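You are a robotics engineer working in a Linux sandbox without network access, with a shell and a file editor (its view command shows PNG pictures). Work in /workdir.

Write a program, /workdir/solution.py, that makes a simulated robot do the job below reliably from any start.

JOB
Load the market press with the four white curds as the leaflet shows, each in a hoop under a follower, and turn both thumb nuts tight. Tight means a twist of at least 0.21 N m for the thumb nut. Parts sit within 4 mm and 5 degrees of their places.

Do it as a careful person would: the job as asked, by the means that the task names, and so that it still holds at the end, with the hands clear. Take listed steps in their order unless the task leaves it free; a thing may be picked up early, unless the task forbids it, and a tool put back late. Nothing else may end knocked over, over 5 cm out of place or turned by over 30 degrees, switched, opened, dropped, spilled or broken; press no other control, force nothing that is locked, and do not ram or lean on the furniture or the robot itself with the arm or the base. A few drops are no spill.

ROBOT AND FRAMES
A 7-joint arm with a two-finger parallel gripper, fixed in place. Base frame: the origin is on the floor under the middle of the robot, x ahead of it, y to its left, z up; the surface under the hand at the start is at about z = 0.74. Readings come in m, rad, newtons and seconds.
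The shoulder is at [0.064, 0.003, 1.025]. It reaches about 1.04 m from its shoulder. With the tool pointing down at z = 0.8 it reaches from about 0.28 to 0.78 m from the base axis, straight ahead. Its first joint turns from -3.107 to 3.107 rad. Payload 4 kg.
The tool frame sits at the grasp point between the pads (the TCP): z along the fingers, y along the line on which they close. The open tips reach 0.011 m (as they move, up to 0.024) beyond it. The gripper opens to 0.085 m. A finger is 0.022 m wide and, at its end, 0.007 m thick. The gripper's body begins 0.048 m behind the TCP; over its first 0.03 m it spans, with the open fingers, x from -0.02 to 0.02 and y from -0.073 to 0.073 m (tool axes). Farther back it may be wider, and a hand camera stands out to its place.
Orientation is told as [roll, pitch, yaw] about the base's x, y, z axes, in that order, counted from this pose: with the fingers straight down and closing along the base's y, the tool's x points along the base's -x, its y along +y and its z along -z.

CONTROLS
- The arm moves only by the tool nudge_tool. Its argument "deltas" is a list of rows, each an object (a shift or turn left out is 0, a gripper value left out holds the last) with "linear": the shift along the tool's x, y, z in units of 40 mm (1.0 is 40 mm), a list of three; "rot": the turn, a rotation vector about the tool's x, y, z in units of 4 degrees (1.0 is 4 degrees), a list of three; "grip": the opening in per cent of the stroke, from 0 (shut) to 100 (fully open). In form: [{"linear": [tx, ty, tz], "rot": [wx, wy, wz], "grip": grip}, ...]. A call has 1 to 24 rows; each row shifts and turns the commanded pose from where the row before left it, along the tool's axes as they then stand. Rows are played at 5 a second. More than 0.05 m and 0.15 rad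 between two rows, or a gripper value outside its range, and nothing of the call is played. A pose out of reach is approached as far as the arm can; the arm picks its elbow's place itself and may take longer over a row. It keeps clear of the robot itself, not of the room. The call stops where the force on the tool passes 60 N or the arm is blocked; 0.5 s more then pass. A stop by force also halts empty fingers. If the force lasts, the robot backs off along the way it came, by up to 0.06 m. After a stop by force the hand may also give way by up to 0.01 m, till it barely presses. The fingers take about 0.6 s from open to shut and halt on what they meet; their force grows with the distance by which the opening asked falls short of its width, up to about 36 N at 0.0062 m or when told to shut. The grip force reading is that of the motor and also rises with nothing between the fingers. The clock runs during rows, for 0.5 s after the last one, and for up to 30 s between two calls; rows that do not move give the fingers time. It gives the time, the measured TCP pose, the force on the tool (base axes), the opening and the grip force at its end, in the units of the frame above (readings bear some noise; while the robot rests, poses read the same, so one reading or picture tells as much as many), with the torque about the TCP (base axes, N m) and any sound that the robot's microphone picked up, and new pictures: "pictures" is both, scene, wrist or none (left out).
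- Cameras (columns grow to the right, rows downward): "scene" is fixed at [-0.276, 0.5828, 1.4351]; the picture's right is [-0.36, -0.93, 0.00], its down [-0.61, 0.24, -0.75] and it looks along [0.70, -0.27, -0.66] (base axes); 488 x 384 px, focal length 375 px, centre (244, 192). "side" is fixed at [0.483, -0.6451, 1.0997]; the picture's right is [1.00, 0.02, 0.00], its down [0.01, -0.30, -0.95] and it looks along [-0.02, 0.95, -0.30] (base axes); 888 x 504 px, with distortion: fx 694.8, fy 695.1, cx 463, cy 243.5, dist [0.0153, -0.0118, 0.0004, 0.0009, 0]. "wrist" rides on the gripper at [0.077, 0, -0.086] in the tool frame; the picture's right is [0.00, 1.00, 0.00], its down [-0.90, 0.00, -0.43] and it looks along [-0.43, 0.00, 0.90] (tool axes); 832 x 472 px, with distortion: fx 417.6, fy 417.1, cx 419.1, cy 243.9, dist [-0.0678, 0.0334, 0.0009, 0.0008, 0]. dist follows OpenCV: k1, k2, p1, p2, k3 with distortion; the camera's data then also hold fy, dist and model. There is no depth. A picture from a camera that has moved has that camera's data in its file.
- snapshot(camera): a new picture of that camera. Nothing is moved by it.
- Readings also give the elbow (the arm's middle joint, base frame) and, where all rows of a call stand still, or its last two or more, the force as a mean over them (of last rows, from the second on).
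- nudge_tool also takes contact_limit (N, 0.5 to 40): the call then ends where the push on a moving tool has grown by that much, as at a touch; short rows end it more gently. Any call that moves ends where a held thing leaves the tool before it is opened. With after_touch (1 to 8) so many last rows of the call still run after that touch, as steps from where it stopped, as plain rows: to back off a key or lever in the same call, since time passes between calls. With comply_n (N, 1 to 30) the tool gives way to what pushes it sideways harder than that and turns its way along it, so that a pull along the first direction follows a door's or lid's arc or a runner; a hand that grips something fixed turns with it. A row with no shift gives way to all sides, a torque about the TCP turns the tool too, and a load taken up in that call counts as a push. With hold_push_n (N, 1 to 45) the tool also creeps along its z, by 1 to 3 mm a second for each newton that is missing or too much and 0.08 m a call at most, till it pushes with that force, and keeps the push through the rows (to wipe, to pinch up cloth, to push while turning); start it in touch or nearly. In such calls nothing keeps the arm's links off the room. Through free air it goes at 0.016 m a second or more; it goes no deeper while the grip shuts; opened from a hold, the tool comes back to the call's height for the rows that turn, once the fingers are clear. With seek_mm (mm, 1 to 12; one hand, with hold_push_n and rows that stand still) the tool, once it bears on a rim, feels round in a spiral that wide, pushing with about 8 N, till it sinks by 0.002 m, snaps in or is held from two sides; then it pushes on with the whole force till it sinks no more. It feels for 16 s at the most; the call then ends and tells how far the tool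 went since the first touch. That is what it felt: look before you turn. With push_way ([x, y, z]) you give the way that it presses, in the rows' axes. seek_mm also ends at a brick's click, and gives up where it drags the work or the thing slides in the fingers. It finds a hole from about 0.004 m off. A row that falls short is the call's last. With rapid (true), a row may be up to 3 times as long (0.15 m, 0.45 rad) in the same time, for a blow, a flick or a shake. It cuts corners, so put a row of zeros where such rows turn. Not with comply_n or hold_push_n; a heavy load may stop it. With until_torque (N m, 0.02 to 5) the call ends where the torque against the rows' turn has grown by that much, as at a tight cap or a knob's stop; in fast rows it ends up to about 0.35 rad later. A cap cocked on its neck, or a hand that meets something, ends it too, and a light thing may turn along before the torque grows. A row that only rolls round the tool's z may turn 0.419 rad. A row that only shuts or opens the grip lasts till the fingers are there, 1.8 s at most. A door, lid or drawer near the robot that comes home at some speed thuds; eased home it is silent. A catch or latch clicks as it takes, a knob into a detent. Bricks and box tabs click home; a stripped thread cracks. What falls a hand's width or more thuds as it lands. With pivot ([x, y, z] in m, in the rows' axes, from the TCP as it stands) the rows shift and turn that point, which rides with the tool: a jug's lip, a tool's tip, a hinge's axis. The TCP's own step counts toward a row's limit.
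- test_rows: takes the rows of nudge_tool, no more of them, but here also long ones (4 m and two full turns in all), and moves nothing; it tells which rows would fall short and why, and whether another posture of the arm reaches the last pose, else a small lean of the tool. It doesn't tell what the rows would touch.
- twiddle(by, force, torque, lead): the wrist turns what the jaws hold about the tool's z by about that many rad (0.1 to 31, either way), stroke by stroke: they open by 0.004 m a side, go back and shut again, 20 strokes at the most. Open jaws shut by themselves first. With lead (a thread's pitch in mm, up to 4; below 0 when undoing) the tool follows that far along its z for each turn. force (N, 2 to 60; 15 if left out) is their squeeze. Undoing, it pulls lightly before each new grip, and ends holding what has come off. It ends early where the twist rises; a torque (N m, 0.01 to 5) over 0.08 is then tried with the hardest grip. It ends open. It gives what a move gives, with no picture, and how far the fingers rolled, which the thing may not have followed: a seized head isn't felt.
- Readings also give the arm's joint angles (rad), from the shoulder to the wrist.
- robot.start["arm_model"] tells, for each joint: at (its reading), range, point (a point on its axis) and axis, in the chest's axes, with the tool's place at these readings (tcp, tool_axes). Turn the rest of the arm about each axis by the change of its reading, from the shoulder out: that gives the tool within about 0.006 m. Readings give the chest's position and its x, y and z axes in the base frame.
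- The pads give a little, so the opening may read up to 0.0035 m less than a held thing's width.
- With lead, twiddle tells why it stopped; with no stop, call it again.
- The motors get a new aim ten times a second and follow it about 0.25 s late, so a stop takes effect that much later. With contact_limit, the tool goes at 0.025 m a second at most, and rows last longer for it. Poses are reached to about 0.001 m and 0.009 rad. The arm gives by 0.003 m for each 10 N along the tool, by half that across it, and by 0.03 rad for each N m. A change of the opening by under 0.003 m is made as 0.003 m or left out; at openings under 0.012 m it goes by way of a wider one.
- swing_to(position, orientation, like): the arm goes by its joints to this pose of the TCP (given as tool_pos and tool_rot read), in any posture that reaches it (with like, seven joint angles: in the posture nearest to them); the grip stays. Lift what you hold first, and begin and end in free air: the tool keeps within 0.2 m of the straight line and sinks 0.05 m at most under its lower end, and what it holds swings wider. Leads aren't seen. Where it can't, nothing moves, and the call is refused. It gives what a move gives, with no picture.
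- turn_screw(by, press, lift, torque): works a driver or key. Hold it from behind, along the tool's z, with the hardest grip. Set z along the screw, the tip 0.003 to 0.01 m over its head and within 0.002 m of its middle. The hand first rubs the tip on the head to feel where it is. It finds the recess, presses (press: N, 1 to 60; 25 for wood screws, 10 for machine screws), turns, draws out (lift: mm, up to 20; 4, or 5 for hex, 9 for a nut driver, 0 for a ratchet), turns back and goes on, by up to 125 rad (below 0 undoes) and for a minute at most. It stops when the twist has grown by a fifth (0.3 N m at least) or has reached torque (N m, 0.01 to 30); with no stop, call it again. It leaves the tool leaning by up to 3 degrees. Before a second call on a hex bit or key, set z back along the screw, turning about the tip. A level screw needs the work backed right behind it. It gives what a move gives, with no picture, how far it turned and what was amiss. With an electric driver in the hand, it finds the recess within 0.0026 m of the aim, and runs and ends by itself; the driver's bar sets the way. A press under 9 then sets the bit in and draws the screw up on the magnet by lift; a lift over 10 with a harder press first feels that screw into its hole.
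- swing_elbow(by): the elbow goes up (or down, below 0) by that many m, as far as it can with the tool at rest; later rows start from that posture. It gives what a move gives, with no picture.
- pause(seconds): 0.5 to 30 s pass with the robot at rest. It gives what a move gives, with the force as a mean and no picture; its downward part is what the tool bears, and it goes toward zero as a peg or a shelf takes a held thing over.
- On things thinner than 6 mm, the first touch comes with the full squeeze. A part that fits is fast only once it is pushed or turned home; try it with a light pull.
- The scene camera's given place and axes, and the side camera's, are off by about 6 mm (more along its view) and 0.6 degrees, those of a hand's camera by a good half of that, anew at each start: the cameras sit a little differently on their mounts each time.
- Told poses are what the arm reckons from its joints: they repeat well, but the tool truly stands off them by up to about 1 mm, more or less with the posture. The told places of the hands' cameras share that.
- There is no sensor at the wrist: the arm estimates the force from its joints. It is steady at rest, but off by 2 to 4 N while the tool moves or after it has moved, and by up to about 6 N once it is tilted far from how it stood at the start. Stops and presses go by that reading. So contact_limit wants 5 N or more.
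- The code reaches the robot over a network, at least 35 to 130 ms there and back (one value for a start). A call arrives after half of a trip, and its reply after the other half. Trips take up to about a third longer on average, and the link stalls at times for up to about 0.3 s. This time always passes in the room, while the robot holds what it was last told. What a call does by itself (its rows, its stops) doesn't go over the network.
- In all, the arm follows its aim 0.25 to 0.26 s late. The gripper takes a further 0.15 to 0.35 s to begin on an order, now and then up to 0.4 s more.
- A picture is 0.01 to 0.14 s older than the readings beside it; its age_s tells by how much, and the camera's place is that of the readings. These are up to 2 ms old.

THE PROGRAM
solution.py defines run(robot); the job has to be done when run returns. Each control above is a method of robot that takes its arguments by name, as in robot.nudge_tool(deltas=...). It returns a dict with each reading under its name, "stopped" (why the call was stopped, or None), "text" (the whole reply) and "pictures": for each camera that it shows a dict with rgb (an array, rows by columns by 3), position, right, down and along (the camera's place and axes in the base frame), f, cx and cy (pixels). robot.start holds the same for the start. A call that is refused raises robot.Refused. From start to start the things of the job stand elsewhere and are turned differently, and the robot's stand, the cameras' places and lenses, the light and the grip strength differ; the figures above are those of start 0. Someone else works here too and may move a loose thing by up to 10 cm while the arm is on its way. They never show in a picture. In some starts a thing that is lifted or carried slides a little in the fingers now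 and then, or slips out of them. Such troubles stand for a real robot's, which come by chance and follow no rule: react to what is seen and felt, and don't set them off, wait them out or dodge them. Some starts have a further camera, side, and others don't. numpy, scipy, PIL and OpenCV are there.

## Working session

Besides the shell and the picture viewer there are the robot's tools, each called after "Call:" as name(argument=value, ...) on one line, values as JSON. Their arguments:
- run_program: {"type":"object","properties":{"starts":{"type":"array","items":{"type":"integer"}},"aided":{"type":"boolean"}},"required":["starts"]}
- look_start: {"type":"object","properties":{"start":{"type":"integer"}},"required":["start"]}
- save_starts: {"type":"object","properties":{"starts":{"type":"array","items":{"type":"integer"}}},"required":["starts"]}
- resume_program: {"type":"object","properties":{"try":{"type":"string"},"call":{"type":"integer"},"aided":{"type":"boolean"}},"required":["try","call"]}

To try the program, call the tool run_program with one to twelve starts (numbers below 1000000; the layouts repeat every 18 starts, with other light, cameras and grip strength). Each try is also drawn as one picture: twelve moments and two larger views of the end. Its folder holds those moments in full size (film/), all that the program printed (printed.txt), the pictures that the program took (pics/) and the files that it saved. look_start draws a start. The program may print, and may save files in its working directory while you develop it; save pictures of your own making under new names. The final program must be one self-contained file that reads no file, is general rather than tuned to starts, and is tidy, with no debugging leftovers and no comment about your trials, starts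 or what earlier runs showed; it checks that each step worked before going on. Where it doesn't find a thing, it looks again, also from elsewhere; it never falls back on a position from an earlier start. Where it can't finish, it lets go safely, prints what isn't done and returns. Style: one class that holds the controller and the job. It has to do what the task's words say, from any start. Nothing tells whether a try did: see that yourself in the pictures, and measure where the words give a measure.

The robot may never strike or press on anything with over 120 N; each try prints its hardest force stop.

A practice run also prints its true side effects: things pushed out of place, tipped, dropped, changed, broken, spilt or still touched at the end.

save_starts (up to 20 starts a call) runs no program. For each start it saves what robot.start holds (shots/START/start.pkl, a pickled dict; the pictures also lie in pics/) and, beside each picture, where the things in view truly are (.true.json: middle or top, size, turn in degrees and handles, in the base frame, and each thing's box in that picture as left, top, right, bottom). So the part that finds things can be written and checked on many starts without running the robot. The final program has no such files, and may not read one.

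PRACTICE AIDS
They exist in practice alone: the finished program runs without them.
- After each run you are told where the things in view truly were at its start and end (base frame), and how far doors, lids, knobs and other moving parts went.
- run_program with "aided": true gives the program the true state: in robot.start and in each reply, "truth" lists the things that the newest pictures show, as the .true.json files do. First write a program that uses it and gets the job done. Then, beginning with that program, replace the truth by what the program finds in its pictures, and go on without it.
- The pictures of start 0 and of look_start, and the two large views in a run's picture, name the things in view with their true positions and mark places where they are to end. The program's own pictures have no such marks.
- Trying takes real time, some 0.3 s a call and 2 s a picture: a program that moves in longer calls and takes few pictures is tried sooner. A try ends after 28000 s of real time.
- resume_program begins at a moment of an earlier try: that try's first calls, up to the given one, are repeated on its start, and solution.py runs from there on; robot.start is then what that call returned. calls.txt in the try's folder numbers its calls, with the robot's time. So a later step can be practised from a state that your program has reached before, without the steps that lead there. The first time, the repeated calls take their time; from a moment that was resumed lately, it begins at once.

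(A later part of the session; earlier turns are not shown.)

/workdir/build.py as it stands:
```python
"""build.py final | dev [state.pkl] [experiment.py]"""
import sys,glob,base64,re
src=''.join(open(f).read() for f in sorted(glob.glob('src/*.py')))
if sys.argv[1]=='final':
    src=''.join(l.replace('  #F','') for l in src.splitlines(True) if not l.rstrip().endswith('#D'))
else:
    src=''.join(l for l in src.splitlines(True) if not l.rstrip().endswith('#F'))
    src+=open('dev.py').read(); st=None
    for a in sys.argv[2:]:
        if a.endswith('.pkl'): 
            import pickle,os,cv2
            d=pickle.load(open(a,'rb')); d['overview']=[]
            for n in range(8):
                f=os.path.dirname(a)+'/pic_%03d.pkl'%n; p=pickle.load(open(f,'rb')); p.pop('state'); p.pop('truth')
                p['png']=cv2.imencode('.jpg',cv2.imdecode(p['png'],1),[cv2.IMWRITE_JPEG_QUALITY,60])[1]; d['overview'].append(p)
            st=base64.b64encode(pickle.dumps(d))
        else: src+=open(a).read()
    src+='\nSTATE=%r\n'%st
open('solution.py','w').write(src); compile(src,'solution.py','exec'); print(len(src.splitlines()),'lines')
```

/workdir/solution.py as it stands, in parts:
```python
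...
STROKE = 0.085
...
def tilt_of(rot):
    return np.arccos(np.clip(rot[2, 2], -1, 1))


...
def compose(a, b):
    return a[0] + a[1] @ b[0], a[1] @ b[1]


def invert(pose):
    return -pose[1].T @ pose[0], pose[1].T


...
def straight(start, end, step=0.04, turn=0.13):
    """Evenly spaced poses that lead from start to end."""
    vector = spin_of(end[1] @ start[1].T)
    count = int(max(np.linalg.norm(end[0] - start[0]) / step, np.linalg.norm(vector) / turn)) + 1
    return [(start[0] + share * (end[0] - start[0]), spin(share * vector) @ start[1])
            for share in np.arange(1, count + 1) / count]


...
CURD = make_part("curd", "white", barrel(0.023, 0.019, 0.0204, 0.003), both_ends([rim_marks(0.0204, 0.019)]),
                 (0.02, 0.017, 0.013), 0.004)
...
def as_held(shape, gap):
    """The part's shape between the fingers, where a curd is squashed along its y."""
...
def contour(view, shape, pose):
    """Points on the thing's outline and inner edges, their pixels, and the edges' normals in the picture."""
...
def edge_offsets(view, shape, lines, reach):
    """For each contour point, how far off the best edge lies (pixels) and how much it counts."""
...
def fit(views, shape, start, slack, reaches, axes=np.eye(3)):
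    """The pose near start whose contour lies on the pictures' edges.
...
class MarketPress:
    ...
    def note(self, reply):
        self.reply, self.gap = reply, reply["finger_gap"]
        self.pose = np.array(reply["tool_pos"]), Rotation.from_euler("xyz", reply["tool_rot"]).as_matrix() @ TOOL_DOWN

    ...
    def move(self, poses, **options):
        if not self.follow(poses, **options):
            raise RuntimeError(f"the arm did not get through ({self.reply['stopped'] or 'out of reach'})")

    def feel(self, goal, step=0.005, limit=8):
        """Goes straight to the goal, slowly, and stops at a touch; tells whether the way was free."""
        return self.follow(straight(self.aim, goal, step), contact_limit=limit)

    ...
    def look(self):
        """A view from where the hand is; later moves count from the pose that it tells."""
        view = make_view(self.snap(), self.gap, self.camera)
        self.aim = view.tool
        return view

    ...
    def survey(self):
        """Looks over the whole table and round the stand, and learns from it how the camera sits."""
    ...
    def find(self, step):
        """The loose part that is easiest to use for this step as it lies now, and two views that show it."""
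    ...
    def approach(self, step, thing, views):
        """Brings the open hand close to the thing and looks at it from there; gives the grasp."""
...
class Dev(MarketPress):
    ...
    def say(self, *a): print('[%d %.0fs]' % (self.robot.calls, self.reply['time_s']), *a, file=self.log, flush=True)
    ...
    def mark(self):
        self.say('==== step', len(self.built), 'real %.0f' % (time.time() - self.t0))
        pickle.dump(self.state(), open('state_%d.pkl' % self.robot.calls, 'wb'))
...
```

```bash
cd /workdir && cat > cl2.py <<'E'
import sys,glob,re,numpy as np
for d in sorted(glob.glob(f'runs/{sys.argv[1]}*')):
    T={int(l.split()[0]):float(l.split()[1]) for l in open(d+'/calls.txt') if l[0].isdigit()}
    L=open(d+'/log.txt').read().splitlines(); on=False; out=''; free=[]; pz=[]
    for l in open(d+'/calls.txt'):
        w=l.split()
        if w[0].isdigit() and w[-1]=='pause' and int(w[0])-1 in T: pz.append(T[int(w[0])]-T[int(w[0])-1])
    for l in L:
        w=l.split()
        if not l.startswith('['): continue
        try: n=int(w[0][1:])
        except: continue
        if '==== step' in l:
            if out: print(' ',out)
            on=int(w[4]) in (3,4,10,11); out=''
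            if on: out='s'+w[4]+':'
        if not on: continue
        if '] grip' in l and float(w[3])<0.05: out+=' %.1f/%.1f(%.1f)'%(float(w[4])*1000,float(w[5]),T[n]-T[n-1])
        if '] settled' in l: out+=' S%.1f/%.1f'%(float(w[3])*1000,float(w[4]))
        if '] between' in l: out+=' B'+' '.join(w[3:7])
    print('^^',d[5:],'pause min %.2f'%np.percentile(pz,20))
E
python3 cl2.py 023; python3 cl2.py 022
```

```text
  s3: B[ 0.1 -0.1 0.1] 47.3/0.1(1.4) 44.4/0.4(1.3) 42.0/1.6(1.2) S42.0/1.1
  s4: B[-0.1 -0.1 0.6] [ 47.5/0.0(1.2) 44.9/0.8(1.3) 41.5/1.8(1.1) S41.5/2.2
  s10: B[0. 0.2 0.4] [ 47.5/0.0(1.2) 44.9/0.3(1.3) 42.4/1.5(1.0) S42.4/1.0
  s11: B[ 0. -0. 0.3] 47.3/0.2(1.3) 44.4/1.1(1.2) 42.0/1.8(1.0) S42.0/2.0
^^ 023_start22 pause min 1.00
  s3: B[-0. -0.3 0.2] [-0.2 46.6/0.1(1.2) 46.6/0.0(0.8) 42.5/1.1(1.3) S42.5/1.2
  s4: B[-0.3 -0.3 0.2] [ 47.4/0.2(1.3) 44.4/0.8(1.3) 42.5/2.2(1.0) S42.5/1.6
  s10: B[0.1 0.2 0.1] [-0. 47.4/0.0(1.5) 44.4/0.8(1.3) 42.2/1.3(1.2) S42.2/2.0
  s11: B[0.1 0.8 0.1] [ 46.6/0.0(1.3) 46.6/0.2(0.8) 42.5/1.9(1.3) S42.5/1.2
^^ 023_start24 pause min 1.10
  s3: B[-0.2 -0.3 0.2] [-0. 47.2/0.1(1.3) 44.6/1.1(1.2) 41.9/2.0(1.0) S41.9/1.8
  s4: B[-0.1 -0.1 0.1] [-0. 46.9/0.0(1.2) 46.9/0.0(0.8) 42.2/1.7(1.2) S42.2/1.6
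  s10: B[-0.1 0.1 0.3] [ 47.5/0.1(1.3) 44.9/0.6(1.2) 41.6/2.2(1.2) S41.6/2.0
  s11: B[-0. -0. 0.2] [-0.1 47.2/0.0(1.3) 44.9/0.5(1.2) 42.2/2.1(1.0) S42.2/1.2
^^ 023_start28 pause min 1.00
  s3: B[-0.2 -0.6 0.7] [0.1 47.6/0.0(1.3) 44.9/1.1(1.3) 41.2/2.2(1.0) S41.2/2.1
  s4: B[-0.2 -0.1 0.3] [0.1 47.2/0.0(1.3) 44.5/0.8(1.4) 41.2/2.0(1.1) S41.2/2.1
  s10: B[-0.1 -0.4 0.7] [-0. 47.2/0.0(1.3) 44.9/0.4(1.4) 42.8/0.1(1.7) S42.8/0.3 40.4/0.1(1.7) S36.8/2.5 B[-0.1 -0.4 0.6] [ 47.6/0.2(1.3) 44.9/0.5(1.4) 40.8/2.5(1.2) S40.8/2.6
^^ 023_start30 pause min 1.10
  s3: B[ 0.7 -0.1 0.6] 47.2/0.0(1.3) 44.3/0.6(1.4) 42.5/1.4(1.2) S42.5/1.5
  s4: B[0.1 0.2 0. ] 47.2/0.0(1.3) 44.3/1.0(1.3) 42.1/2.4(1.2) S42.1/2.1
  s10: B[-0.2 0. 0.4] [-0.1 47.5/0.0(1.3) 44.6/0.2(1.4) 41.8/2.3(1.0) S41.8/2.4
  s11: B[-0.3 -0.1 0.4] [-0.2 47.5/0.0(1.5) 44.6/0.4(1.3) 41.8/1.9(1.0) S41.8/1.7
^^ 023_start31 pause min 1.10
  s3: B[-0.2 -0.1 0.3] [ 47.1/0.1(1.4) 45.0/0.9(1.3) 42.5/2.1(0.9) S42.5/1.6
  s4: B[-0. 0.1 0.1] [-0.1 47.1/0.0(1.3) 44.3/1.1(1.2) 41.8/2.0(1.2) S41.8/1.6
  s10: B[-0.1 0.1 -0.2] [ 47.1/0.1(1.3) 45.0/0.1(1.3) 42.5/1.1(1.1) S42.5/1.5
  s11: B[ 0.3 -0.3 -0.1] 47.1/0.1(1.2) 44.3/0.8(1.3) 41.8/1.2(1.2) S41.8/0.9
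^^ 023_start33 pause min 1.00
  s3: B[-0.3 -0.4 0.2] [-0.1 46.7/0.0(1.3) 44.5/0.7(1.3) 42.9/1.7(1.7) S42.9/0.6 36.0/13.3(1.3) S39.2/2.5
  s4: B[-0. -0. -0.1] [0. 47.2/0.0(1.3) 44.5/0.3(1.3) 49.9/2.8(1.7) S42.4/0.4 48.3/0.2(1.5) S39.7/1.2
  s10: B[-0.2 -0. 0.1] [ 47.7/0.0(1.2) 45.1/0.7(1.3) 37.1/8.9(1.1) S42.9/1.5
  s11: B[ 0.1 -0. 0.3] 47.7/0.0(1.3) 44.8/0.5(1.3) 42.9/0.6(1.8) S42.9/1.3
^^ 023_start35 pause min 1.10
  s3: B[ 0.2 -0.1 0.2] 47.5/0.1(1.3) 44.9/0.4(1.2) 43.7/2.3(1.8) S42.0/0.4 35.2/14.8(1.0) S39.6/1.1
  s4: B[-0.3 0.1 0.3] [-0.1 47.5/0.0(1.3) 44.9/0.3(1.3) 42.8/2.0(1.6) S42.4/1.3
  s10: B[-0.1 -0.2 0.1] [-0.1 47.3/0.0(1.2) 44.9/0.4(1.3) 42.8/1.1(1.9) S42.4/1.4
  s11: B[-0.1 0.2 0.2] [-0. 47.3/0.1(1.3) 44.9/0.8(1.2) 41.5/2.0(1.2) S41.5/2.0
^^ 023_start36 pause min 1.00
  s3: B[ 0. -0.4 0.3] 47.3/0.0(1.3) 44.5/0.4(1.3) 41.5/1.5(1.2) S42.2/2.1
  s4: B[ 0.1 -0.1 0.1] 47.6/0.0(1.3) 44.9/0.4(1.3) 41.1/2.4(1.1) S41.5/2.6
  s10: B[-0.2 -0.6 0.4] [ 47.3/0.0(1.5) 44.5/0.5(1.3) 42.2/1.8(1.1) S42.2/2.0
  s11: B[-0.5 -0.2 0.4] [ 47.6/0.0(1.2) 44.9/0.6(1.3) 42.8/0.1(1.8) S43.2/0.1 38.1/3.9(1.0) S38.1/3.0
^^ 023_start37 pause min 1.10
  s3: B[-0.2 -0.3 0.3] [ 47.2/0.0(1.2) 44.5/0.5(1.3) 42.8/0.8(1.8) S42.8/1.2
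  s4: B[-0. -0.2 0.3] [0.1 47.5/0.0(1.4) 45.2/0.3(1.3) 42.5/0.9(1.8) S41.9/0.3 34.7/12.6(1.1) S40.0/1.3
  s10: B[-0.3 -0.4 0.3] [-0.1 47.2/0.1(1.5) 44.5/0.6(1.2) 43.6/1.5(1.7) S42.5/1.2
  s11: B[ 0.1 -0. 0.4] 47.2/0.0(1.2) 44.8/0.6(1.3) 41.6/1.9(1.1) S41.6/1.3
^^ 023_start38 pause min 1.00
  s3: B[-0.1 -0.1 0.5] [-0. 47.2/0.0(1.4) 44.5/0.7(1.3) 41.9/1.3(1.3) S41.9/1.6
  s4: B[-0.3 -0.2 0.2] [0.1 46.8/0.0(1.4) 46.8/0.0(0.8) 42.5/1.5(1.1) S42.5/1.6
  s10: B[-0.3 -0.4 0.1] [ 46.8/0.0(1.5) 44.5/0.5(1.4) 41.9/1.8(1.3) S41.6/1.8
  s11: B[-0.3 -0. 0.3] [ 47.5/0.1(1.5) 44.8/0.0(1.4) 42.5/1.7(1.2) S42.5/1.7
^^ 023_start43 pause min 1.10
  s3: B[0.1 0.1 0.2] [ 47.5/0.1(1.3) 45.2/0.4(1.3) 38.8/0.0(1.5) S42.6/0.8
  s4: B[-0.3 0.1 0.4] [ 47.5/0.1(1.5) 44.8/0.7(1.3) 48.6/2.8(1.7) S42.2/1.2
  s10: B[-0.3 -0.1 0.1] [-0. 46.7/0.0(1.3) 46.7/0.1(0.8) 42.6/2.2(1.0) S42.6/1.7
  s11: B[-0.7 -0.2 0.1] [ 47.1/0.1(1.3) 44.8/0.9(1.3) 42.2/1.9(1.2) S42.2/1.3
^^ 023_start52 pause min 1.10
  s3: B[ 0.1 -0.1 -0.3] 46.9/0.1(1.3) 46.9/0.0(0.7) 42.2/1.8(1.2) S42.2/1.4
  s4: B[ 0.3 -0. -0.7] 47.2/0.1(1.2) 44.6/0.4(1.2) 42.2/1.5(1.0) S41.9/1.0
^^ 022_start10 pause min 1.00
  s3: B[ 0.3 -0.4 0.2] 47.5/0.0(1.2) 44.9/0.2(1.3) 42.2/1.7(0.9) S42.2/1.3
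  s4: B[ 0.2 -0.2 0.7] 47.2/0.1(1.2) 44.9/1.3(1.2) 41.9/1.2(1.1) S41.9/1.6
  s10: B[ 0.1 -0.2 0.5] 46.9/0.0(1.2) 46.9/0.1(0.8) 42.2/1.6(0.9) S42.2/1.2
  s11: B[ 0.4 -0.1 0.6] 47.2/0.0(1.2) 44.9/0.5(1.2) 42.2/1.4(1.2) S42.2/1.6
^^ 022_start11 pause min 1.00
^^ 022_start13 pause min 1.10
  s3: B[0. 0. 0.1] [ 47.2/0.1(1.3) 44.6/1.5(1.2) 42.2/2.1(1.2) S42.2/1.7
  s4: B[-0.1 -0.2 0.1] [ 46.9/0.2(1.4) 44.6/1.1(1.3) 42.2/1.8(1.0) S42.2/1.6
  s10: B[0.2 0. 0.2] [ 47.2/0.0(1.2) 44.6/1.1(1.3) 42.2/1.7(1.2) S42.2/1.3
  s11: B[ 0.4 -0.7 0.1] 47.2/0.0(1.2) 44.6/1.0(1.3) 42.2/2.6(1.0) S42.2/2.1
^^ 022_start14 pause min 1.00
  s3: B[0.1 0.1 0.5] [0. 47.3/0.0(1.5) 44.3/0.8(1.3) 42.1/1.6(1.3) S42.1/2.3
  s4: B[ 0. -0.1 0.4] 47.5/0.0(1.3) 44.8/0.3(1.3) 41.6/1.9(1.2) S41.6/1.5
^^ 022_start15 pause min 1.10
^^ 022_start17 pause min 1.10
  s3: B[-0.1 -0.1 0.4] [-0.1 47.2/0.1(1.5) 44.4/0.7(1.3) 42.0/2.3(0.9) S42.0/2.0
  s4: B[-0. 0.2 0.2] [0. 47.6/0.1(1.2) 45.2/0.4(1.3) 42.4/1.8(0.9) S42.4/1.4
  s10: B[0.1 0.2 0.3] [-0. 47.6/0.2(1.6) 44.8/0.7(1.3) 42.4/1.5(1.1) S42.4/1.0
^^ 022_start34 pause min 1.00
  s3: B[-0.2 0.1 0.6] [ 47.6/0.0(1.3) 44.8/0.4(1.3) 41.6/1.9(1.2) S41.6/1.8
  s4: B[ 0. -0. 0.6] 47.2/0.1(1.5) 44.8/0.2(1.3) 43.6/0.1(1.8) S41.2/1.4
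  s10: B[-0. 0.1 0.4] [-0. 46.8/0.0(1.5) 46.8/0.0(0.8) 42.4/1.7(1.4) S42.4/1.8
  s11: B[ 0.2 -0. 0.4] 47.2/0.1(1.3) 44.4/0.7(1.3) 42.8/0.0(1.6) S42.4/0.9
^^ 022_start39 pause min 1.10
  s3: B[-0.3 -0. -0.2] [0.1 46.8/0.1(1.2) 46.8/0.0(0.8) 42.4/1.4(1.2) S42.4/1.9
  s4: B[-0.1 -0.2 -0.3] [-0. 47.2/0.0(1.3) 44.4/0.4(1.2) 42.0/1.4(1.0) S42.0/1.3
  s10: B[-0.4 -0.2 -0.2] [ 48.0/0.2(1.3) 45.2/0.3(1.3) 41.6/1.7(1.1) S42.0/2.5
  s11: B[-0.2 0.2 -0.2] [ 47.6/0.0(1.3) 44.8/0.2(1.3) 41.6/1.9(1.1) S41.6/2.1
^^ 022_start4 pause min 1.10
  s3: B[-0.3 -0.3 -0.3] [ 47.6/0.2(1.3) 44.9/0.7(1.2) 42.8/1.4(1.2) S42.8/1.6
  s4: B[-0.5 0.1 -0.2] [ 47.6/0.1(1.3) 44.9/0.5(1.3) 42.8/1.8(1.1) S42.8/2.2
  s10: B[-0.5 0.3 -0.1] [0.1 47.6/0.1(1.3) 44.9/0.4(1.2) 42.8/1.9(1.2) S42.8/1.3
  s11: B[-0.3 -0.2 -0. ] 47.6/0.0(1.2) 44.9/1.0(1.3) 42.8/1.6(1.0) S42.3/1.0
^^ 022_start9 pause min 1.10
```

```bash
cd /workdir && cat e_rep.py | head -30; grep -h RESULT runs/011*/log.txt | cut -c1-420; for r in 007 008 009 010; do grep -h -i -E "close|step|grip" runs/${r}_*/log.txt | head -0; done
```

```text
def txt(job,tag): job.say(tag,' | '.join(l for l in job.reply['text'].splitlines() if not l.startswith(('chest','elbow'))), [k for k in job.reply])
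def scene(job,name):
    cv2.imwrite(name+'.png',np.asarray(job.robot.snapshot(camera='scene')['pictures']['scene']['rgb'],np.uint8)[:,:,::-1])
def EXPERIMENT(job):
    job.shut_on(NUT); txt(job,'shut')
    job.follow(straight(job.aim, (job.aim[0], job.aim[1] @ spin(2.4 * UP))), hold_push_n=5); txt(job,'roll')
    job.grip(2 * NUT.half[1] + 0.014); txt(job,'open')
    scene(job,'s1')
    job.turn_nut(None,6*np.pi); txt(job,'tw')
    scene(job,'s2'); job.look()
[119 176s] RESULT 0.056 3 t0 42/1.6/103 42/1.0/103 42/1.8/103 42/2.1/103 42/1.6/103 42/2.2/103 42/1.5/103 42/1.7/103 42/1.9/103 42/1.4/103
[180 254s] RESULT 0.07 1 t0 42/2.9/103 42/1.8/103 42/2.8/103 42/1.9/103 42/2.0/99 42/1.6/103 42/2.3/103 42/1.1/95
[205 289s] RESULT 0.05 1 t0 42/2.1/103 41/0.7/94
[258 358s] RESULT 0.05 3 t0 41/2.5/103 41/2.7/103 42/2.3/103 42/2.2/99 41/0.0/95
[58 109s] RESULT 0.05 1 t0 42/1.9/103 42/2.5/103 51/0.0/95
[151 228s] RESULT 0.05 3 t0 41/1.8/99 41/2.5/99 41/2.1/99 41/2.2/99 41/1.8/99 41/2.5/99 41/2.3/99 41/2.4/99 41/1.8/99 41/2.4/99
[244 346s] RESULT 0.056 3 t0 42/1.2/103 42/1.1/103 42/1.7/103 42/1.8/103 42/1.0/103 43/1.1/103 42/1.4/103 42/0.8/103 42/0.4/103 42/1.1/103
[305 430s] RESULT 0.07 1 t0 42/1.9/103 41/2.4/103 42/2.1/103 42/1.8/103 42/0.7/98 41/1.8/98 42/1.7/98 42/0.8/95
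[119 180s] RESULT 0.05 3 t0 41/2.1/103 41/2.1/103 41/2.4/103 40/2.5/103 41/2.3/103 41/2.4/103 40/3.1/103 40/2.3/103 41/2.1/103 41/1.8/103
[212 299s] RESULT 0.056 3 t0 42/1.2/103 42/1.7/103 42/2.9/103 42/1.3/103 42/1.8/103 42/1.2/96 42/1.1/96 42/0.6/96 41/2.0/96 41/1.2/96
[285 396s] RESULT 0.07 1 t0 42/1.6/103 40/2.5/103 42/2.3/103 42/1.8/103 41/2.9/103 41/2.3/103 41/2.1/103 41/2.1/103 42/2.2/103 42/2.5/103
[322 450s] RESULT 0.05 1 t27 41/1.8/99 42/1.7/103 42/1.8/103 34/9.5/94
```

```bash
cd /workdir && cat > e_hunt.py <<'E'
def width_of(v,pose):
    best=[]
    for sy in np.arange(0.88,1.01,0.02):
        sh=as_held(CURD,0.046*sy); p=fit([v],sh,pose,(0.003,0.003,0.001,0.01,0.01,0.01),(12,8,5,3,3)); mm,ww=edge_offsets(v,sh,contour(v,sh,p),3)
        best.append((((1-np.minimum(mm**2,2)/2)*ww).sum(),sy))
    return max(best)[1]
def order(job,mm,roll=0.0,**k):
    t0=job.reply['time_s']; row={'grip':0.1*mm/STROKE}
    if roll: row['rot']=[0,0,roll]
    job.note(job.robot.nudge_tool(deltas=[row],**k))
    return '%.1f/%.1f/%.1f'%(job.gap*1000,job.reply['grasp_force'],job.reply['time_s']-t0)
def rest(job):
    job.note(job.robot.nudge_tool(deltas=[{}])); return '%.1f/%.1f'%(job.gap*1000,job.reply['grasp_force'])
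def air(job,roll):
    for rep in range(9):
        for d in (1.5,2.0,2.3,2.6,2.9,3.1,3.4,4.0,5.0):
            order(job,60); out=[order(job,50)]
            for k in (1,2,3):
                out.append(order(job,50-k*d,roll*(1,-2,1)[k-1]))
                if roll: out.append('>'+rest(job))
            job.say('AIR',d,*out,'>'+rest(job))
WAYS={'M42':([47.2,45.0,42.0],0.4),'D40':([47.2,40.3],0),'E40':([47.5,43.9,40.3],0),'MD40':([47.2,40.3],0.4),'E42':([49.2,45.6,42.0],0),'ME40':([47.5,43.9,40.3],0.4)}
def curd_test(job,names,kymo):
    job.check_stand=lambda *a:None
    job.survey(); job.mark()
    step=job.steps[3]; job.built=[]; done=[]
    step=Record(**{**vars(step),'guide':None})
    job.release_for=lambda *a: Record(cost=0)
    for name in names:
        calls,roll=WAYS[name]
        job.loose=[t for t in job.loose if not any(np.linalg.norm(t.pose[0]-d)<0.03 for d in done)]
        for attempt in range(3):
            try:
                thing,views=job.find(step); grasp=job.approach(step,thing,views); break
            except RuntimeError: pass
        done.append(thing.pose[0])
        job.move(straight(job.aim,grasp.start)); job.feel(grasp.tool)
        pose=compose(grasp.tool,invert(grasp.hold)); sign=1
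        for n in range(18):
            out=[]
            for mm in calls:
                out.append(order(job,mm,roll*sign)); sign=-sign
                if roll and mm!=calls[-1]: out.append('>'+rest(job))
            if kymo and roll and n<3:
                strip=[]
                for k in range(12):
                    p=job.robot.snapshot(camera='wrist')['pictures']['wrist']; strip.append(np.asarray(p['rgb'],np.uint8)[150:400,200:640])
                pickle.dump(strip,open('kymo_%s_%d.pkl'%(name,n),'wb'))
            out.append('>'+rest(job)); out.append('>'+rest(job))
            order(job,58); w=1
            if n%6==5: w=width_of(job.look(),pose); out.append('[%.0f]'%(100*w))
            job.say('RESULT',name,'t%.0f'%np.degrees(tilt_of(pose[1])),*out)
            if w<0.97: break
        job.look(); job.move(straight(job.aim,grasp.start))
def EXPERIMENT(job):
    import re
    n=int(re.findall(r'\d+',os.getcwd())[-1])
    if n in (1,2): return air(job,0.4*(n==2))
    plan={35:'M42 D40 E40 MD40',36:'E42 ME40 M42 D40',38:'E40 MD40 E42 M42',52:'D40 E40 ME40 E42',30:'M42 D40 E40 MD40',37:'E42 ME40 D40 E40',39:'MD40 E42 M42 ME40',20:'M42 D40 E40 MD40'}
    curd_test(job,plan[n].split(),n in (35,))
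E
python3 build.py dev e_hunt.py && python3 -c "import ast;ast.parse(open('solution.py').read())"; nproc
```

```text
1707 lines
2
```

Call:
run_program(starts=[1,2,35,36,38,52,30,37,39,20])

```text
start 1: the program ran to its end; ended at 525 s after 486 calls; force stops 0; side effects: none; picture: runs/024_start1/film.png
truly, at the start (base frame, m): press stand middle [0.43, 0.305, 0.85], turned -130.0 degrees; drain plank middle [0.67, 0.041, 0.76], turned 37.0 degrees; cheese hoop middle [0.22, 0.674, 0.773], turned -82.0 degrees; white curd middle [0.617, -0.082, 0.769], turned 36.0 degrees; wooden follower middle [0.396, 0.539, 0.765], turned 89.0 degrees; cheese hoop middle [0.191, 0.549, 0.777], turned -38.0 degrees; white curd middle [0.58, 0.095, 0.769], turned -53.0 degrees; wooden follower middle [0.329, 0.44, 0.765], turned -38.0 degrees; drain plank middle [0.789, 0.026, 0.76], turned -138.0 degrees; cheese hoop middle [0.335, 0.589, 0.777], turned -132.0 degrees; white curd middle [0.642, 0.142, 0.769], turned -53.0 degrees; wooden follower middle [0.281, 0.356, 0.765], turned 65.0 degrees; cheese hoop middle [0.088, 0.513, 0.773], turned -144.0 degrees; white curd middle [0.508, 0.073, 0.769], turned 146.0 degrees; wooden follower middle [0.206, 0.427, 0.765], turned -38.0 degrees; pressing bar middle [0.161, 0.371, 0.76], turned -38.0 degrees
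truly, at the end (base frame, m): press stand middle [0.43, 0.305, 0.85], turned -130.0 degrees; drain plank middle [0.67, 0.041, 0.76], turned 37.0 degrees; cheese hoop middle [0.22, 0.674, 0.773], turned -82.0 degrees; white curd middle [0.617, -0.082, 0.769], turned 36.0 degrees; wooden follower middle [0.396, 0.539, 0.765], turned 89.0 degrees; cheese hoop middle [0.191, 0.549, 0.777], turned -38.0 degrees; white curd middle [0.58, 0.095, 0.769], turned -53.0 degrees; wooden follower middle [0.329, 0.44, 0.765], turned -38.0 degrees; drain plank middle [0.789, 0.026, 0.76], turned -138.0 degrees; cheese hoop middle [0.335, 0.589, 0.777], turned -132.0 degrees; white curd middle [0.642, 0.142, 0.769], turned -53.0 degrees; wooden follower middle [0.281, 0.356, 0.765], turned 65.0 degrees; cheese hoop middle [0.088, 0.513, 0.773], turned -144.0 degrees; white curd middle [0.508, 0.073, 0.769], turned 146.0 degrees; wooden follower middle [0.206, 0.427, 0.765], turned -38.0 degrees; pressing bar middle [0.161, 0.371, 0.76], turned -38.0 degrees

start 2: the program ran to its end; ended at 761 s after 729 calls; force stops 0; side effects: none; picture: runs/024_start2/film.png
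truly, at the start (base frame, m): press stand middle [0.493, -0.011, 0.85], turned -26.0 degrees; drain plank middle [0.443, -0.339, 0.76], turned 1.0 degrees; cheese hoop middle [0.581, 0.386, 0.777], turned 117.0 degrees; white curd middle [0.324, -0.245, 0.769], turned -89.0 degrees; wooden follower middle [0.607, 0.165, 0.762], turned -83.0 degrees; cheese hoop middle [0.488, 0.354, 0.777], turned -96.0 degrees; white curd middle [0.402, -0.243, 0.769], turned -89.0 degrees; wooden follower middle [0.525, 0.167, 0.765], turned -79.0 degrees; drain plank middle [0.446, -0.426, 0.76], turned 1.0 degrees; cheese hoop middle [0.565, 0.258, 0.777], turned -96.0 degrees; white curd middle [0.474, -0.265, 0.769], turned -49.0 degrees; wooden follower middle [0.386, 0.187, 0.765], turned -96.0 degrees; cheese hoop middle [0.48, 0.267, 0.777], turned -96.0 degrees; white curd middle [0.587, -0.22, 0.769], turned -33.0 degrees; wooden follower middle [0.378, 0.262, 0.765], turned 100.0 degrees; pressing bar middle [0.322, 0.282, 0.76], turned -96.0 degrees
truly, at the end (base frame, m): press stand middle [0.493, -0.011, 0.85], turned -26.0 degrees; drain plank middle [0.443, -0.339, 0.76], turned 1.0 degrees; cheese hoop middle [0.581, 0.386, 0.777], turned 117.0 degrees; white curd middle [0.324, -0.245, 0.769], turned -89.0 degrees; wooden follower middle [0.607, 0.165, 0.762], turned -83.0 degrees; cheese hoop middle [0.488, 0.354, 0.777], turned -96.0 degrees; white curd middle [0.402, -0.243, 0.769], turned -89.0 degrees; wooden follower middle [0.525, 0.167, 0.765], turned -79.0 degrees; drain plank middle [0.446, -0.426, 0.76], turned 1.0 degrees; cheese hoop middle [0.565, 0.258, 0.777], turned -96.0 degrees; white curd middle [0.474, -0.265, 0.769], turned -49.0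 degrees; wooden follower middle [0.386, 0.187, 0.765], turned -96.0 degrees; cheese hoop middle [0.48, 0.267, 0.777], turned -96.0 degrees; white curd middle [0.587, -0.22, 0.769], turned -33.0 degrees; wooden follower middle [0.378, 0.262, 0.765], turned 100.0 degrees; pressing bar middle [0.322, 0.282, 0.76], turned -96.0 degrees

start 35: the program ran to its end; ended at 448 s after 427 calls; force stops 0; side effects: none; picture: runs/024_start35/film.png
truly, at the start (base frame, m): press stand middle [0.468, 0.406, 0.85], turned -92.0 degrees; drain plank middle [0.689, 0.191, 0.76], turned 45.0 degrees; cheese hoop middle [0.256, 0.822, 0.777], turned -84.0 degrees; white curd middle [0.587, 0.251, 0.769], turned 43.0 degrees; wooden follower middle [0.366, 0.662, 0.765], turned -54.0 degrees; cheese hoop middle [0.191, 0.736, 0.777], turned -42.0 degrees; white curd middle [0.568, 0.082, 0.765], turned -126.0 degrees; wooden follower middle [0.321, 0.617, 0.765], turned -42.0 degrees; drain plank middle [0.777, 0.12, 0.76], turned -119.0 degrees; cheese hoop middle [0.314, 0.74, 0.777], turned -42.0 degrees; white curd middle [0.649, 0.287, 0.769], turned -45.0 degrees; wooden follower middle [0.263, 0.554, 0.765], turned -42.0 degrees; cheese hoop middle [0.256, 0.677, 0.777], turned -42.0 degrees; white curd middle [0.51, 0.174, 0.769], turned 88.0 degrees; wooden follower middle [0.198, 0.613, 0.765], turned -42.0 degrees; pressing bar middle [0.149, 0.56, 0.76], turned -42.0 degrees
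truly, at the end (base frame, m): press stand middle [0.468, 0.406, 0.85], turned -92.0 degrees; drain plank middle [0.689, 0.191, 0.76], turned 45.0 degrees; cheese hoop middle [0.256, 0.822, 0.777], turned -84.0 degrees; white curd middle [0.587, 0.252, 0.769], turned 43.0 degrees; wooden follower middle [0.366, 0.662, 0.765], turned -54.0 degrees; cheese hoop middle [0.191, 0.736, 0.777], turned -42.0 degrees; white curd middle [0.567, 0.082, 0.765], turned -129.0 degrees; wooden follower middle [0.321, 0.617, 0.765], turned -42.0 degrees; drain plank middle [0.777, 0.12, 0.76], turned -119.0 degrees; cheese hoop middle [0.314, 0.74, 0.777], turned -42.0 degrees; white curd middle [0.716, 0.32, 0.769], turned -44.0 degrees; wooden follower middle [0.263, 0.554, 0.765], turned -42.0 degrees; cheese hoop middle [0.256, 0.677, 0.777], turned -42.0 degrees; white curd middle [0.512, 0.173, 0.769], turned 88.0 degrees; wooden follower middle [0.198, 0.613, 0.765], turned -42.0 degrees; pressing bar middle [0.149, 0.56, 0.76], turned -42.0 degrees

start 36: the program ran to its end; ended at 520 s after 434 calls; force stops 0; side effects: none; picture: runs/024_start36/film.png
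truly, at the start (base frame, m): press stand middle [0.432, 0.246, 0.85], turned 142.0 degrees; drain plank middle [0.684, 0.037, 0.76], turned 45.0 degrees; cheese hoop middle [0.245, 0.637, 0.777], turned -50.0 degrees; white curd middle [0.546, -0.007, 0.769], turned -132.0 degrees; wooden follower middle [0.37, 0.47, 0.765], turned 17.0 degrees; cheese hoop middle [0.169, 0.567, 0.777], turned -47.0 degrees; white curd middle [0.52, 0.055, 0.769], turned 143.0 degrees; wooden follower middle [0.289, 0.439, 0.765], turned -47.0 degrees; drain plank middle [0.745, -0.024, 0.76], turned 45.0 degrees; cheese hoop middle [0.347, 0.583, 0.774], turned 95.0 degrees; white curd middle [0.628, 0.098, 0.769], turned -101.0 degrees; wooden follower middle [0.242, 0.369, 0.765], turned -132.0 degrees; cheese hoop middle [0.214, 0.501, 0.777], turned -120.0 degrees; white curd middle [0.645, 0.217, 0.765], turned -20.0 degrees; wooden follower middle [0.166, 0.444, 0.765], turned -47.0 degrees; pressing bar middle [0.113, 0.395, 0.76], turned -47.0 degrees
truly, at the end (base frame, m): press stand middle [0.432, 0.246, 0.85], turned 142.0 degrees; drain plank middle [0.684, 0.037, 0.76], turned 45.0 degrees; cheese hoop middle [0.245, 0.637, 0.777], turned -50.0 degrees; white curd middle [0.547, -0.007, 0.769], turned -132.0 degrees; wooden follower middle [0.37, 0.47, 0.765], turned 17.0 degrees; cheese hoop middle [0.169, 0.567, 0.777], turned -47.0 degrees; white curd middle [0.523, 0.056, 0.769], turned 149.0 degrees; wooden follower middle [0.289, 0.439, 0.765], turned -47.0 degrees; drain plank middle [0.745, -0.024, 0.76], turned 45.0 degrees; cheese hoop middle [0.347, 0.583, 0.774], turned 95.0 degrees; white curd middle [0.629, 0.098, 0.769], turned -101.0 degrees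; wooden follower middle [0.242, 0.369, 0.765], turned -132.0 degrees; cheese hoop middle [0.214, 0.501, 0.777], turned -120.0 degrees; white curd middle [0.643, 0.219, 0.765], turned -18.0 degrees; wooden follower middle [0.166, 0.444, 0.765], turned -47.0 degrees; pressing bar middle [0.113, 0.395, 0.76], turned -47.0 degrees

start 38: the program ran to its end; ended at 501 s after 427 calls; force stops 0; side effects: none; picture: runs/024_start38/film.png
truly, at the start (base frame, m): press stand middle [0.493, -0.011, 0.85], turned -26.0 degrees; drain plank middle [0.443, -0.339, 0.76], turned 1.0 degrees; cheese hoop middle [0.581, 0.386, 0.777], turned 117.0 degrees; white curd middle [0.324, -0.245, 0.769], turned -89.0 degrees; wooden follower middle [0.607, 0.165, 0.762], turned -83.0 degrees; cheese hoop middle [0.488, 0.354, 0.777], turned -96.0 degrees; white curd middle [0.402, -0.243, 0.769], turned -89.0 degrees; wooden follower middle [0.525, 0.167, 0.765], turned -79.0 degrees; drain plank middle [0.446, -0.426, 0.76], turned 1.0 degrees; cheese hoop middle [0.565, 0.258, 0.777], turned -96.0 degrees; white curd middle [0.474, -0.265, 0.769], turned -49.0 degrees; wooden follower middle [0.386, 0.187, 0.765], turned -96.0 degrees; cheese hoop middle [0.48, 0.267, 0.777], turned -96.0 degrees; white curd middle [0.587, -0.22, 0.769], turned -33.0 degrees; wooden follower middle [0.378, 0.262, 0.765], turned 100.0 degrees; pressing bar middle [0.322, 0.282, 0.76], turned -96.0 degrees
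truly, at the end (base frame, m): press stand middle [0.493, -0.011, 0.85], turned -26.0 degrees; drain plank middle [0.443, -0.339, 0.76], turned 1.0 degrees; cheese hoop middle [0.581, 0.386, 0.777], turned 117.0 degrees; white curd middle [0.324, -0.245, 0.769], turned -89.0 degrees; wooden follower middle [0.607, 0.165, 0.762], turned -83.0 degrees; cheese hoop middle [0.488, 0.354, 0.777], turned -96.0 degrees; white curd middle [0.403, -0.243, 0.769], turned -95.0 degrees; wooden follower middle [0.525, 0.167, 0.765], turned -79.0 degrees; drain plank middle [0.446, -0.426, 0.76], turned 1.0 degrees; cheese hoop middle [0.565, 0.258, 0.777], turned -96.0 degrees; white curd middle [0.476, -0.266, 0.769], turned -48.0 degrees; wooden follower middle [0.386, 0.187, 0.765], turned -96.0 degrees; cheese hoop middle [0.48, 0.267, 0.777], turned -96.0 degrees; white curd middle [0.587, -0.221, 0.769], turned -32.0 degrees; wooden follower middle [0.378, 0.262, 0.765], turned 100.0 degrees; pressing bar middle [0.322, 0.282, 0.76], turned -96.0 degrees

start 52: the program ran to its end; ended at 478 s after 388 calls; force stops 0; side effects: qp curd1 broken; qp curd3 broken; picture: runs/024_start52/film.png
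truly, at the start (base frame, m): press stand middle [0.367, -0.066, 0.85], turned 113.0 degrees; drain plank middle [0.392, -0.412, 0.76], turned 175.0 degrees; cheese hoop middle [0.546, 0.382, 0.772], turned 151.0 degrees; white curd middle [0.223, -0.279, 0.763], turned -96.0 degrees; wooden follower middle [0.547, 0.12, 0.765], turned 123.0 degrees; cheese hoop middle [0.424, 0.325, 0.777], turned -87.0 degrees; white curd middle [0.359, -0.271, 0.769], turned 152.0 degrees; wooden follower middle [0.434, 0.147, 0.765], turned -90.0 degrees; drain plank middle [0.41, -0.494, 0.76], turned 0.0 degrees; cheese hoop middle [0.547, 0.243, 0.777], turned -120.0 degrees; white curd middle [0.449, -0.31, 0.769], turned -90.0 degrees; wooden follower middle [0.348, 0.147, 0.765], turned -90.0 degrees; cheese hoop middle [0.434, 0.235, 0.777], turned -90.0 degrees; white curd middle [0.572, -0.282, 0.766], turned 128.0 degrees; wooden follower middle [0.348, 0.235, 0.765], turned -90.0 degrees; pressing bar middle [0.276, 0.235, 0.76], turned -90.0 degrees
truly, at the end (base frame, m): press stand middle [0.367, -0.066, 0.85], turned 113.0 degrees; drain plank middle [0.392, -0.412, 0.76], turned 175.0 degrees; cheese hoop middle [0.546, 0.382, 0.772], turned 151.0 degrees; white curd middle [0.217, -0.278, 0.763], turned -96.0 degrees; wooden follower middle [0.547, 0.12, 0.765], turned 123.0 degrees; cheese hoop middle [0.424, 0.325, 0.777], turned -87.0 degrees; white curd middle [0.359, -0.271, 0.769], turned 152.0 degrees; wooden follower middle [0.434, 0.147, 0.765], turned -90.0 degrees; drain plank middle [0.41, -0.494, 0.76], turned 0.0 degrees; cheese hoop middle [0.547, 0.243, 0.777], turned -120.0 degrees; white curd middle [0.45, -0.31, 0.769], turned -92.0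 degrees; wooden follower middle [0.348, 0.147, 0.765], turned -90.0 degrees; cheese hoop middle [0.434, 0.235, 0.777], turned -90.0 degrees; white curd middle [0.573, -0.283, 0.765], turned 127.0 degrees; wooden follower middle [0.348, 0.235, 0.765], turned -90.0 degrees; pressing bar middle [0.276, 0.235, 0.76], turned -90.0 degrees

start 30: the program ran to its end; ended at 331 s after 245 calls; force stops 0; side effects: qp curd3 broken; picture: runs/024_start30/film.png
truly, at the start (base frame, m): press stand middle [0.526, -0.137, 0.85], turned 61.0 degrees; drain plank middle [0.452, -0.462, 0.76], turned -3.0 degrees; cheese hoop middle [0.562, 0.265, 0.777], turned -91.0 degrees; white curd middle [0.354, -0.319, 0.769], turned -82.0 degrees; wooden follower middle [0.528, 0.09, 0.765], turned -91.0 degrees; cheese hoop middle [0.476, 0.267, 0.777], turned -91.0 degrees; white curd middle [0.388, -0.388, 0.769], turned 169.0 degrees; wooden follower middle [0.455, 0.099, 0.765], turned -122.0 degrees; drain plank middle [0.496, -0.539, 0.76], turned -3.0 degrees; cheese hoop middle [0.59, 0.174, 0.777], turned 128.0 degrees; white curd middle [0.502, -0.353, 0.769], turned 156.0 degrees; wooden follower middle [0.387, 0.092, 0.765], turned -91.0 degrees; cheese hoop middle [0.474, 0.179, 0.777], turned -91.0 degrees; white curd middle [0.574, -0.371, 0.769], turned -93.0 degrees; wooden follower middle [0.388, 0.18, 0.765], turned -91.0 degrees; pressing bar middle [0.316, 0.181, 0.76], turned -91.0 degrees
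truly, at the end (base frame, m): press stand middle [0.526, -0.137, 0.85], turned 61.0 degrees; drain plank middle [0.452, -0.462, 0.76], turned -3.0 degrees; cheese hoop middle [0.562, 0.265, 0.777], turned -91.0 degrees; white curd middle [0.354, -0.319, 0.769], turned -85.0 degrees; wooden follower middle [0.528, 0.09, 0.765], turned -91.0 degrees; cheese hoop middle [0.476, 0.267, 0.777], turned -91.0 degrees; white curd middle [0.388, -0.389, 0.769], turned 169.0 degrees; wooden follower middle [0.455, 0.099, 0.765], turned -122.0 degrees; drain plank middle [0.496, -0.539, 0.76], turned -3.0 degrees; cheese hoop middle [0.59, 0.174, 0.777], turned 128.0 degrees; white curd middle [0.501, -0.354, 0.769], turned 154.0 degrees; wooden follower middle [0.387, 0.092, 0.765], turned -91.0 degrees; cheese hoop middle [0.474, 0.179, 0.777], turned -91.0 degrees; white curd middle [0.574, -0.372, 0.769], turned -92.0 degrees; wooden follower middle [0.388, 0.18, 0.765], turned -91.0 degrees; pressing bar middle [0.316, 0.181, 0.76], turned -91.0 degrees

start 37: the program ran to its end; ended at 466 s after 384 calls; force stops 0; side effects: qp curd0 broken; qp curd2 broken; picture: runs/024_start37/film.png
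truly, at the start (base frame, m): press stand middle [0.43, 0.305, 0.85], turned -130.0 degrees; drain plank middle [0.67, 0.041, 0.76], turned 37.0 degrees; cheese hoop middle [0.22, 0.674, 0.773], turned -82.0 degrees; white curd middle [0.617, -0.082, 0.769], turned 36.0 degrees; wooden follower middle [0.396, 0.539, 0.765], turned 89.0 degrees; cheese hoop middle [0.191, 0.549, 0.777], turned -38.0 degrees; white curd middle [0.58, 0.095, 0.769], turned -53.0 degrees; wooden follower middle [0.329, 0.44, 0.765], turned -38.0 degrees; drain plank middle [0.789, 0.026, 0.76], turned -138.0 degrees; cheese hoop middle [0.335, 0.589, 0.777], turned -132.0 degrees; white curd middle [0.642, 0.142, 0.769], turned -53.0 degrees; wooden follower middle [0.281, 0.356, 0.765], turned 65.0 degrees; cheese hoop middle [0.088, 0.513, 0.773], turned -144.0 degrees; white curd middle [0.508, 0.073, 0.769], turned 146.0 degrees; wooden follower middle [0.206, 0.427, 0.765], turned -38.0 degrees; pressing bar middle [0.161, 0.371, 0.76], turned -38.0 degrees
truly, at the end (base frame, m): press stand middle [0.43, 0.305, 0.85], turned -130.0 degrees; drain plank middle [0.67, 0.041, 0.76], turned 37.0 degrees; cheese hoop middle [0.22, 0.674, 0.773], turned -82.0 degrees; white curd middle [0.617, -0.082, 0.769], turned 35.0 degrees; wooden follower middle [0.396, 0.539, 0.765], turned 89.0 degrees; cheese hoop middle [0.191, 0.549, 0.777], turned -38.0 degrees; white curd middle [0.581, 0.094, 0.769], turned -52.0 degrees; wooden follower middle [0.329, 0.44, 0.765], turned -38.0 degrees; drain plank middle [0.789, 0.026, 0.76], turned -138.0 degrees; cheese hoop middle [0.335, 0.589, 0.777], turned -132.0 degrees; white curd middle [0.645, 0.143, 0.769], turned -52.0 degrees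; wooden follower middle [0.281, 0.356, 0.765], turned 65.0 degrees; cheese hoop middle [0.088, 0.513, 0.773], turned -144.0 degrees; white curd middle [0.508, 0.073, 0.769], turned 139.0 degrees; wooden follower middle [0.206, 0.427, 0.765], turned -38.0 degrees; pressing bar middle [0.161, 0.371, 0.76], turned -38.0 degrees

start 39: the program ran to its end; ended at 448 s after 363 calls; force stops 0; side effects: qp curd0 broken; qp curd3 broken; picture: runs/024_start39/film.png
truly, at the start (base frame, m): press stand middle [0.461, -0.074, 0.85], turned -61.0 degrees; drain plank middle [0.544, -0.401, 0.76], turned -176.0 degrees; cheese hoop middle [0.519, 0.349, 0.777], turned -147.0 degrees; white curd middle [0.313, -0.277, 0.769], turned -26.0 degrees; wooden follower middle [0.57, 0.127, 0.762], turned 40.0 degrees; cheese hoop middle [0.434, 0.323, 0.777], turned -90.0 degrees; white curd middle [0.297, -0.401, 0.769], turned 143.0 degrees; wooden follower middle [0.255, 0.376, 0.761], turned -169.0 degrees; drain plank middle [0.426, -0.483, 0.76], turned 5.0 degrees; cheese hoop middle [0.572, 0.242, 0.774], turned 78.0 degrees; white curd middle [0.402, -0.306, 0.769], turned 8.0 degrees; wooden follower middle [0.367, 0.139, 0.765], turned 156.0 degrees; cheese hoop middle [0.434, 0.235, 0.777], turned -90.0 degrees; white curd middle [0.573, -0.304, 0.766], turned -27.0 degrees; wooden follower middle [0.348, 0.235, 0.765], turned -90.0 degrees; pressing bar middle [0.251, 0.174, 0.758], turned 100.0 degrees
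truly, at the end (base frame, m): press stand middle [0.461, -0.074, 0.85], turned -61.0 degrees; drain plank middle [0.544, -0.401, 0.76], turned -175.0 degrees; cheese hoop middle [0.519, 0.349, 0.777], turned -147.0 degrees; white curd middle [0.313, -0.277, 0.769], turned -22.0 degrees; wooden follower middle [0.57, 0.127, 0.762], turned 40.0 degrees; cheese hoop middle [0.434, 0.323, 0.777], turned -90.0 degrees; white curd middle [0.296, -0.402, 0.769], turned 143.0 degrees; wooden follower middle [0.255, 0.376, 0.761], turned -169.0 degrees; drain plank middle [0.426, -0.483, 0.76], turned 5.0 degrees; cheese hoop middle [0.572, 0.242, 0.774], turned 78.0 degrees; white curd middle [0.403, -0.307, 0.769], turned 10.0 degrees; wooden follower middle [0.367, 0.139, 0.765], turned 156.0 degrees; cheese hoop middle [0.434, 0.235, 0.777], turned -90.0 degrees; white curd middle [0.575, -0.304, 0.765], turned -28.0 degrees; wooden follower middle [0.348, 0.235, 0.765], turned -90.0 degrees; pressing bar middle [0.251, 0.174, 0.758], turned 100.0 degrees

start 20: the program ran to its end; ended at 491 s after 409 calls; force stops 0; side effects: qp curd0 broken; qp curd1 broken; qp curd2 broken; picture: runs/024_start20/film.png
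truly, at the start (base frame, m): press stand middle [0.493, -0.011, 0.85], turned -26.0 degrees; drain plank middle [0.443, -0.339, 0.76], turned 1.0 degrees; cheese hoop middle [0.581, 0.386, 0.777], turned 117.0 degrees; white curd middle [0.324, -0.245, 0.769], turned -89.0 degrees; wooden follower middle [0.607, 0.165, 0.762], turned -83.0 degrees; cheese hoop middle [0.488, 0.354, 0.777], turned -96.0 degrees; white curd middle [0.402, -0.243, 0.769], turned -89.0 degrees; wooden follower middle [0.525, 0.167, 0.765], turned -79.0 degrees; drain plank middle [0.446, -0.426, 0.76], turned 1.0 degrees; cheese hoop middle [0.565, 0.258, 0.777], turned -96.0 degrees; white curd middle [0.474, -0.265, 0.769], turned -49.0 degrees; wooden follower middle [0.386, 0.187, 0.765], turned -96.0 degrees; cheese hoop middle [0.48, 0.267, 0.777], turned -96.0 degrees; white curd middle [0.587, -0.22, 0.769], turned -33.0 degrees; wooden follower middle [0.378, 0.262, 0.765], turned 100.0 degrees; pressing bar middle [0.322, 0.282, 0.76], turned -96.0 degrees
truly, at the end (base frame, m): press stand middle [0.493, -0.011, 0.85], turned -26.0 degrees; drain plank middle [0.443, -0.339, 0.76], turned 1.0 degrees; cheese hoop middle [0.581, 0.386, 0.777], turned 117.0 degrees; white curd middle [0.325, -0.246, 0.769], turned -92.0 degrees; wooden follower middle [0.607, 0.165, 0.762], turned -83.0 degrees; cheese hoop middle [0.488, 0.354, 0.777], turned -96.0 degrees; white curd middle [0.402, -0.244, 0.769], turned -90.0 degrees; wooden follower middle [0.525, 0.167, 0.765], turned -79.0 degrees; drain plank middle [0.446, -0.426, 0.76], turned 1.0 degrees; cheese hoop middle [0.565, 0.258, 0.777], turned -96.0 degrees; white curd middle [0.474, -0.266, 0.769], turned -46.0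 degrees; wooden follower middle [0.386, 0.187, 0.765], turned -96.0 degrees; cheese hoop middle [0.48, 0.267, 0.777], turned -96.0 degrees; white curd middle [0.586, -0.221, 0.769], turned -31.0 degrees; wooden follower middle [0.378, 0.262, 0.765], turned 100.0 degrees; pressing bar middle [0.322, 0.282, 0.76], turned -96.0 degrees
```

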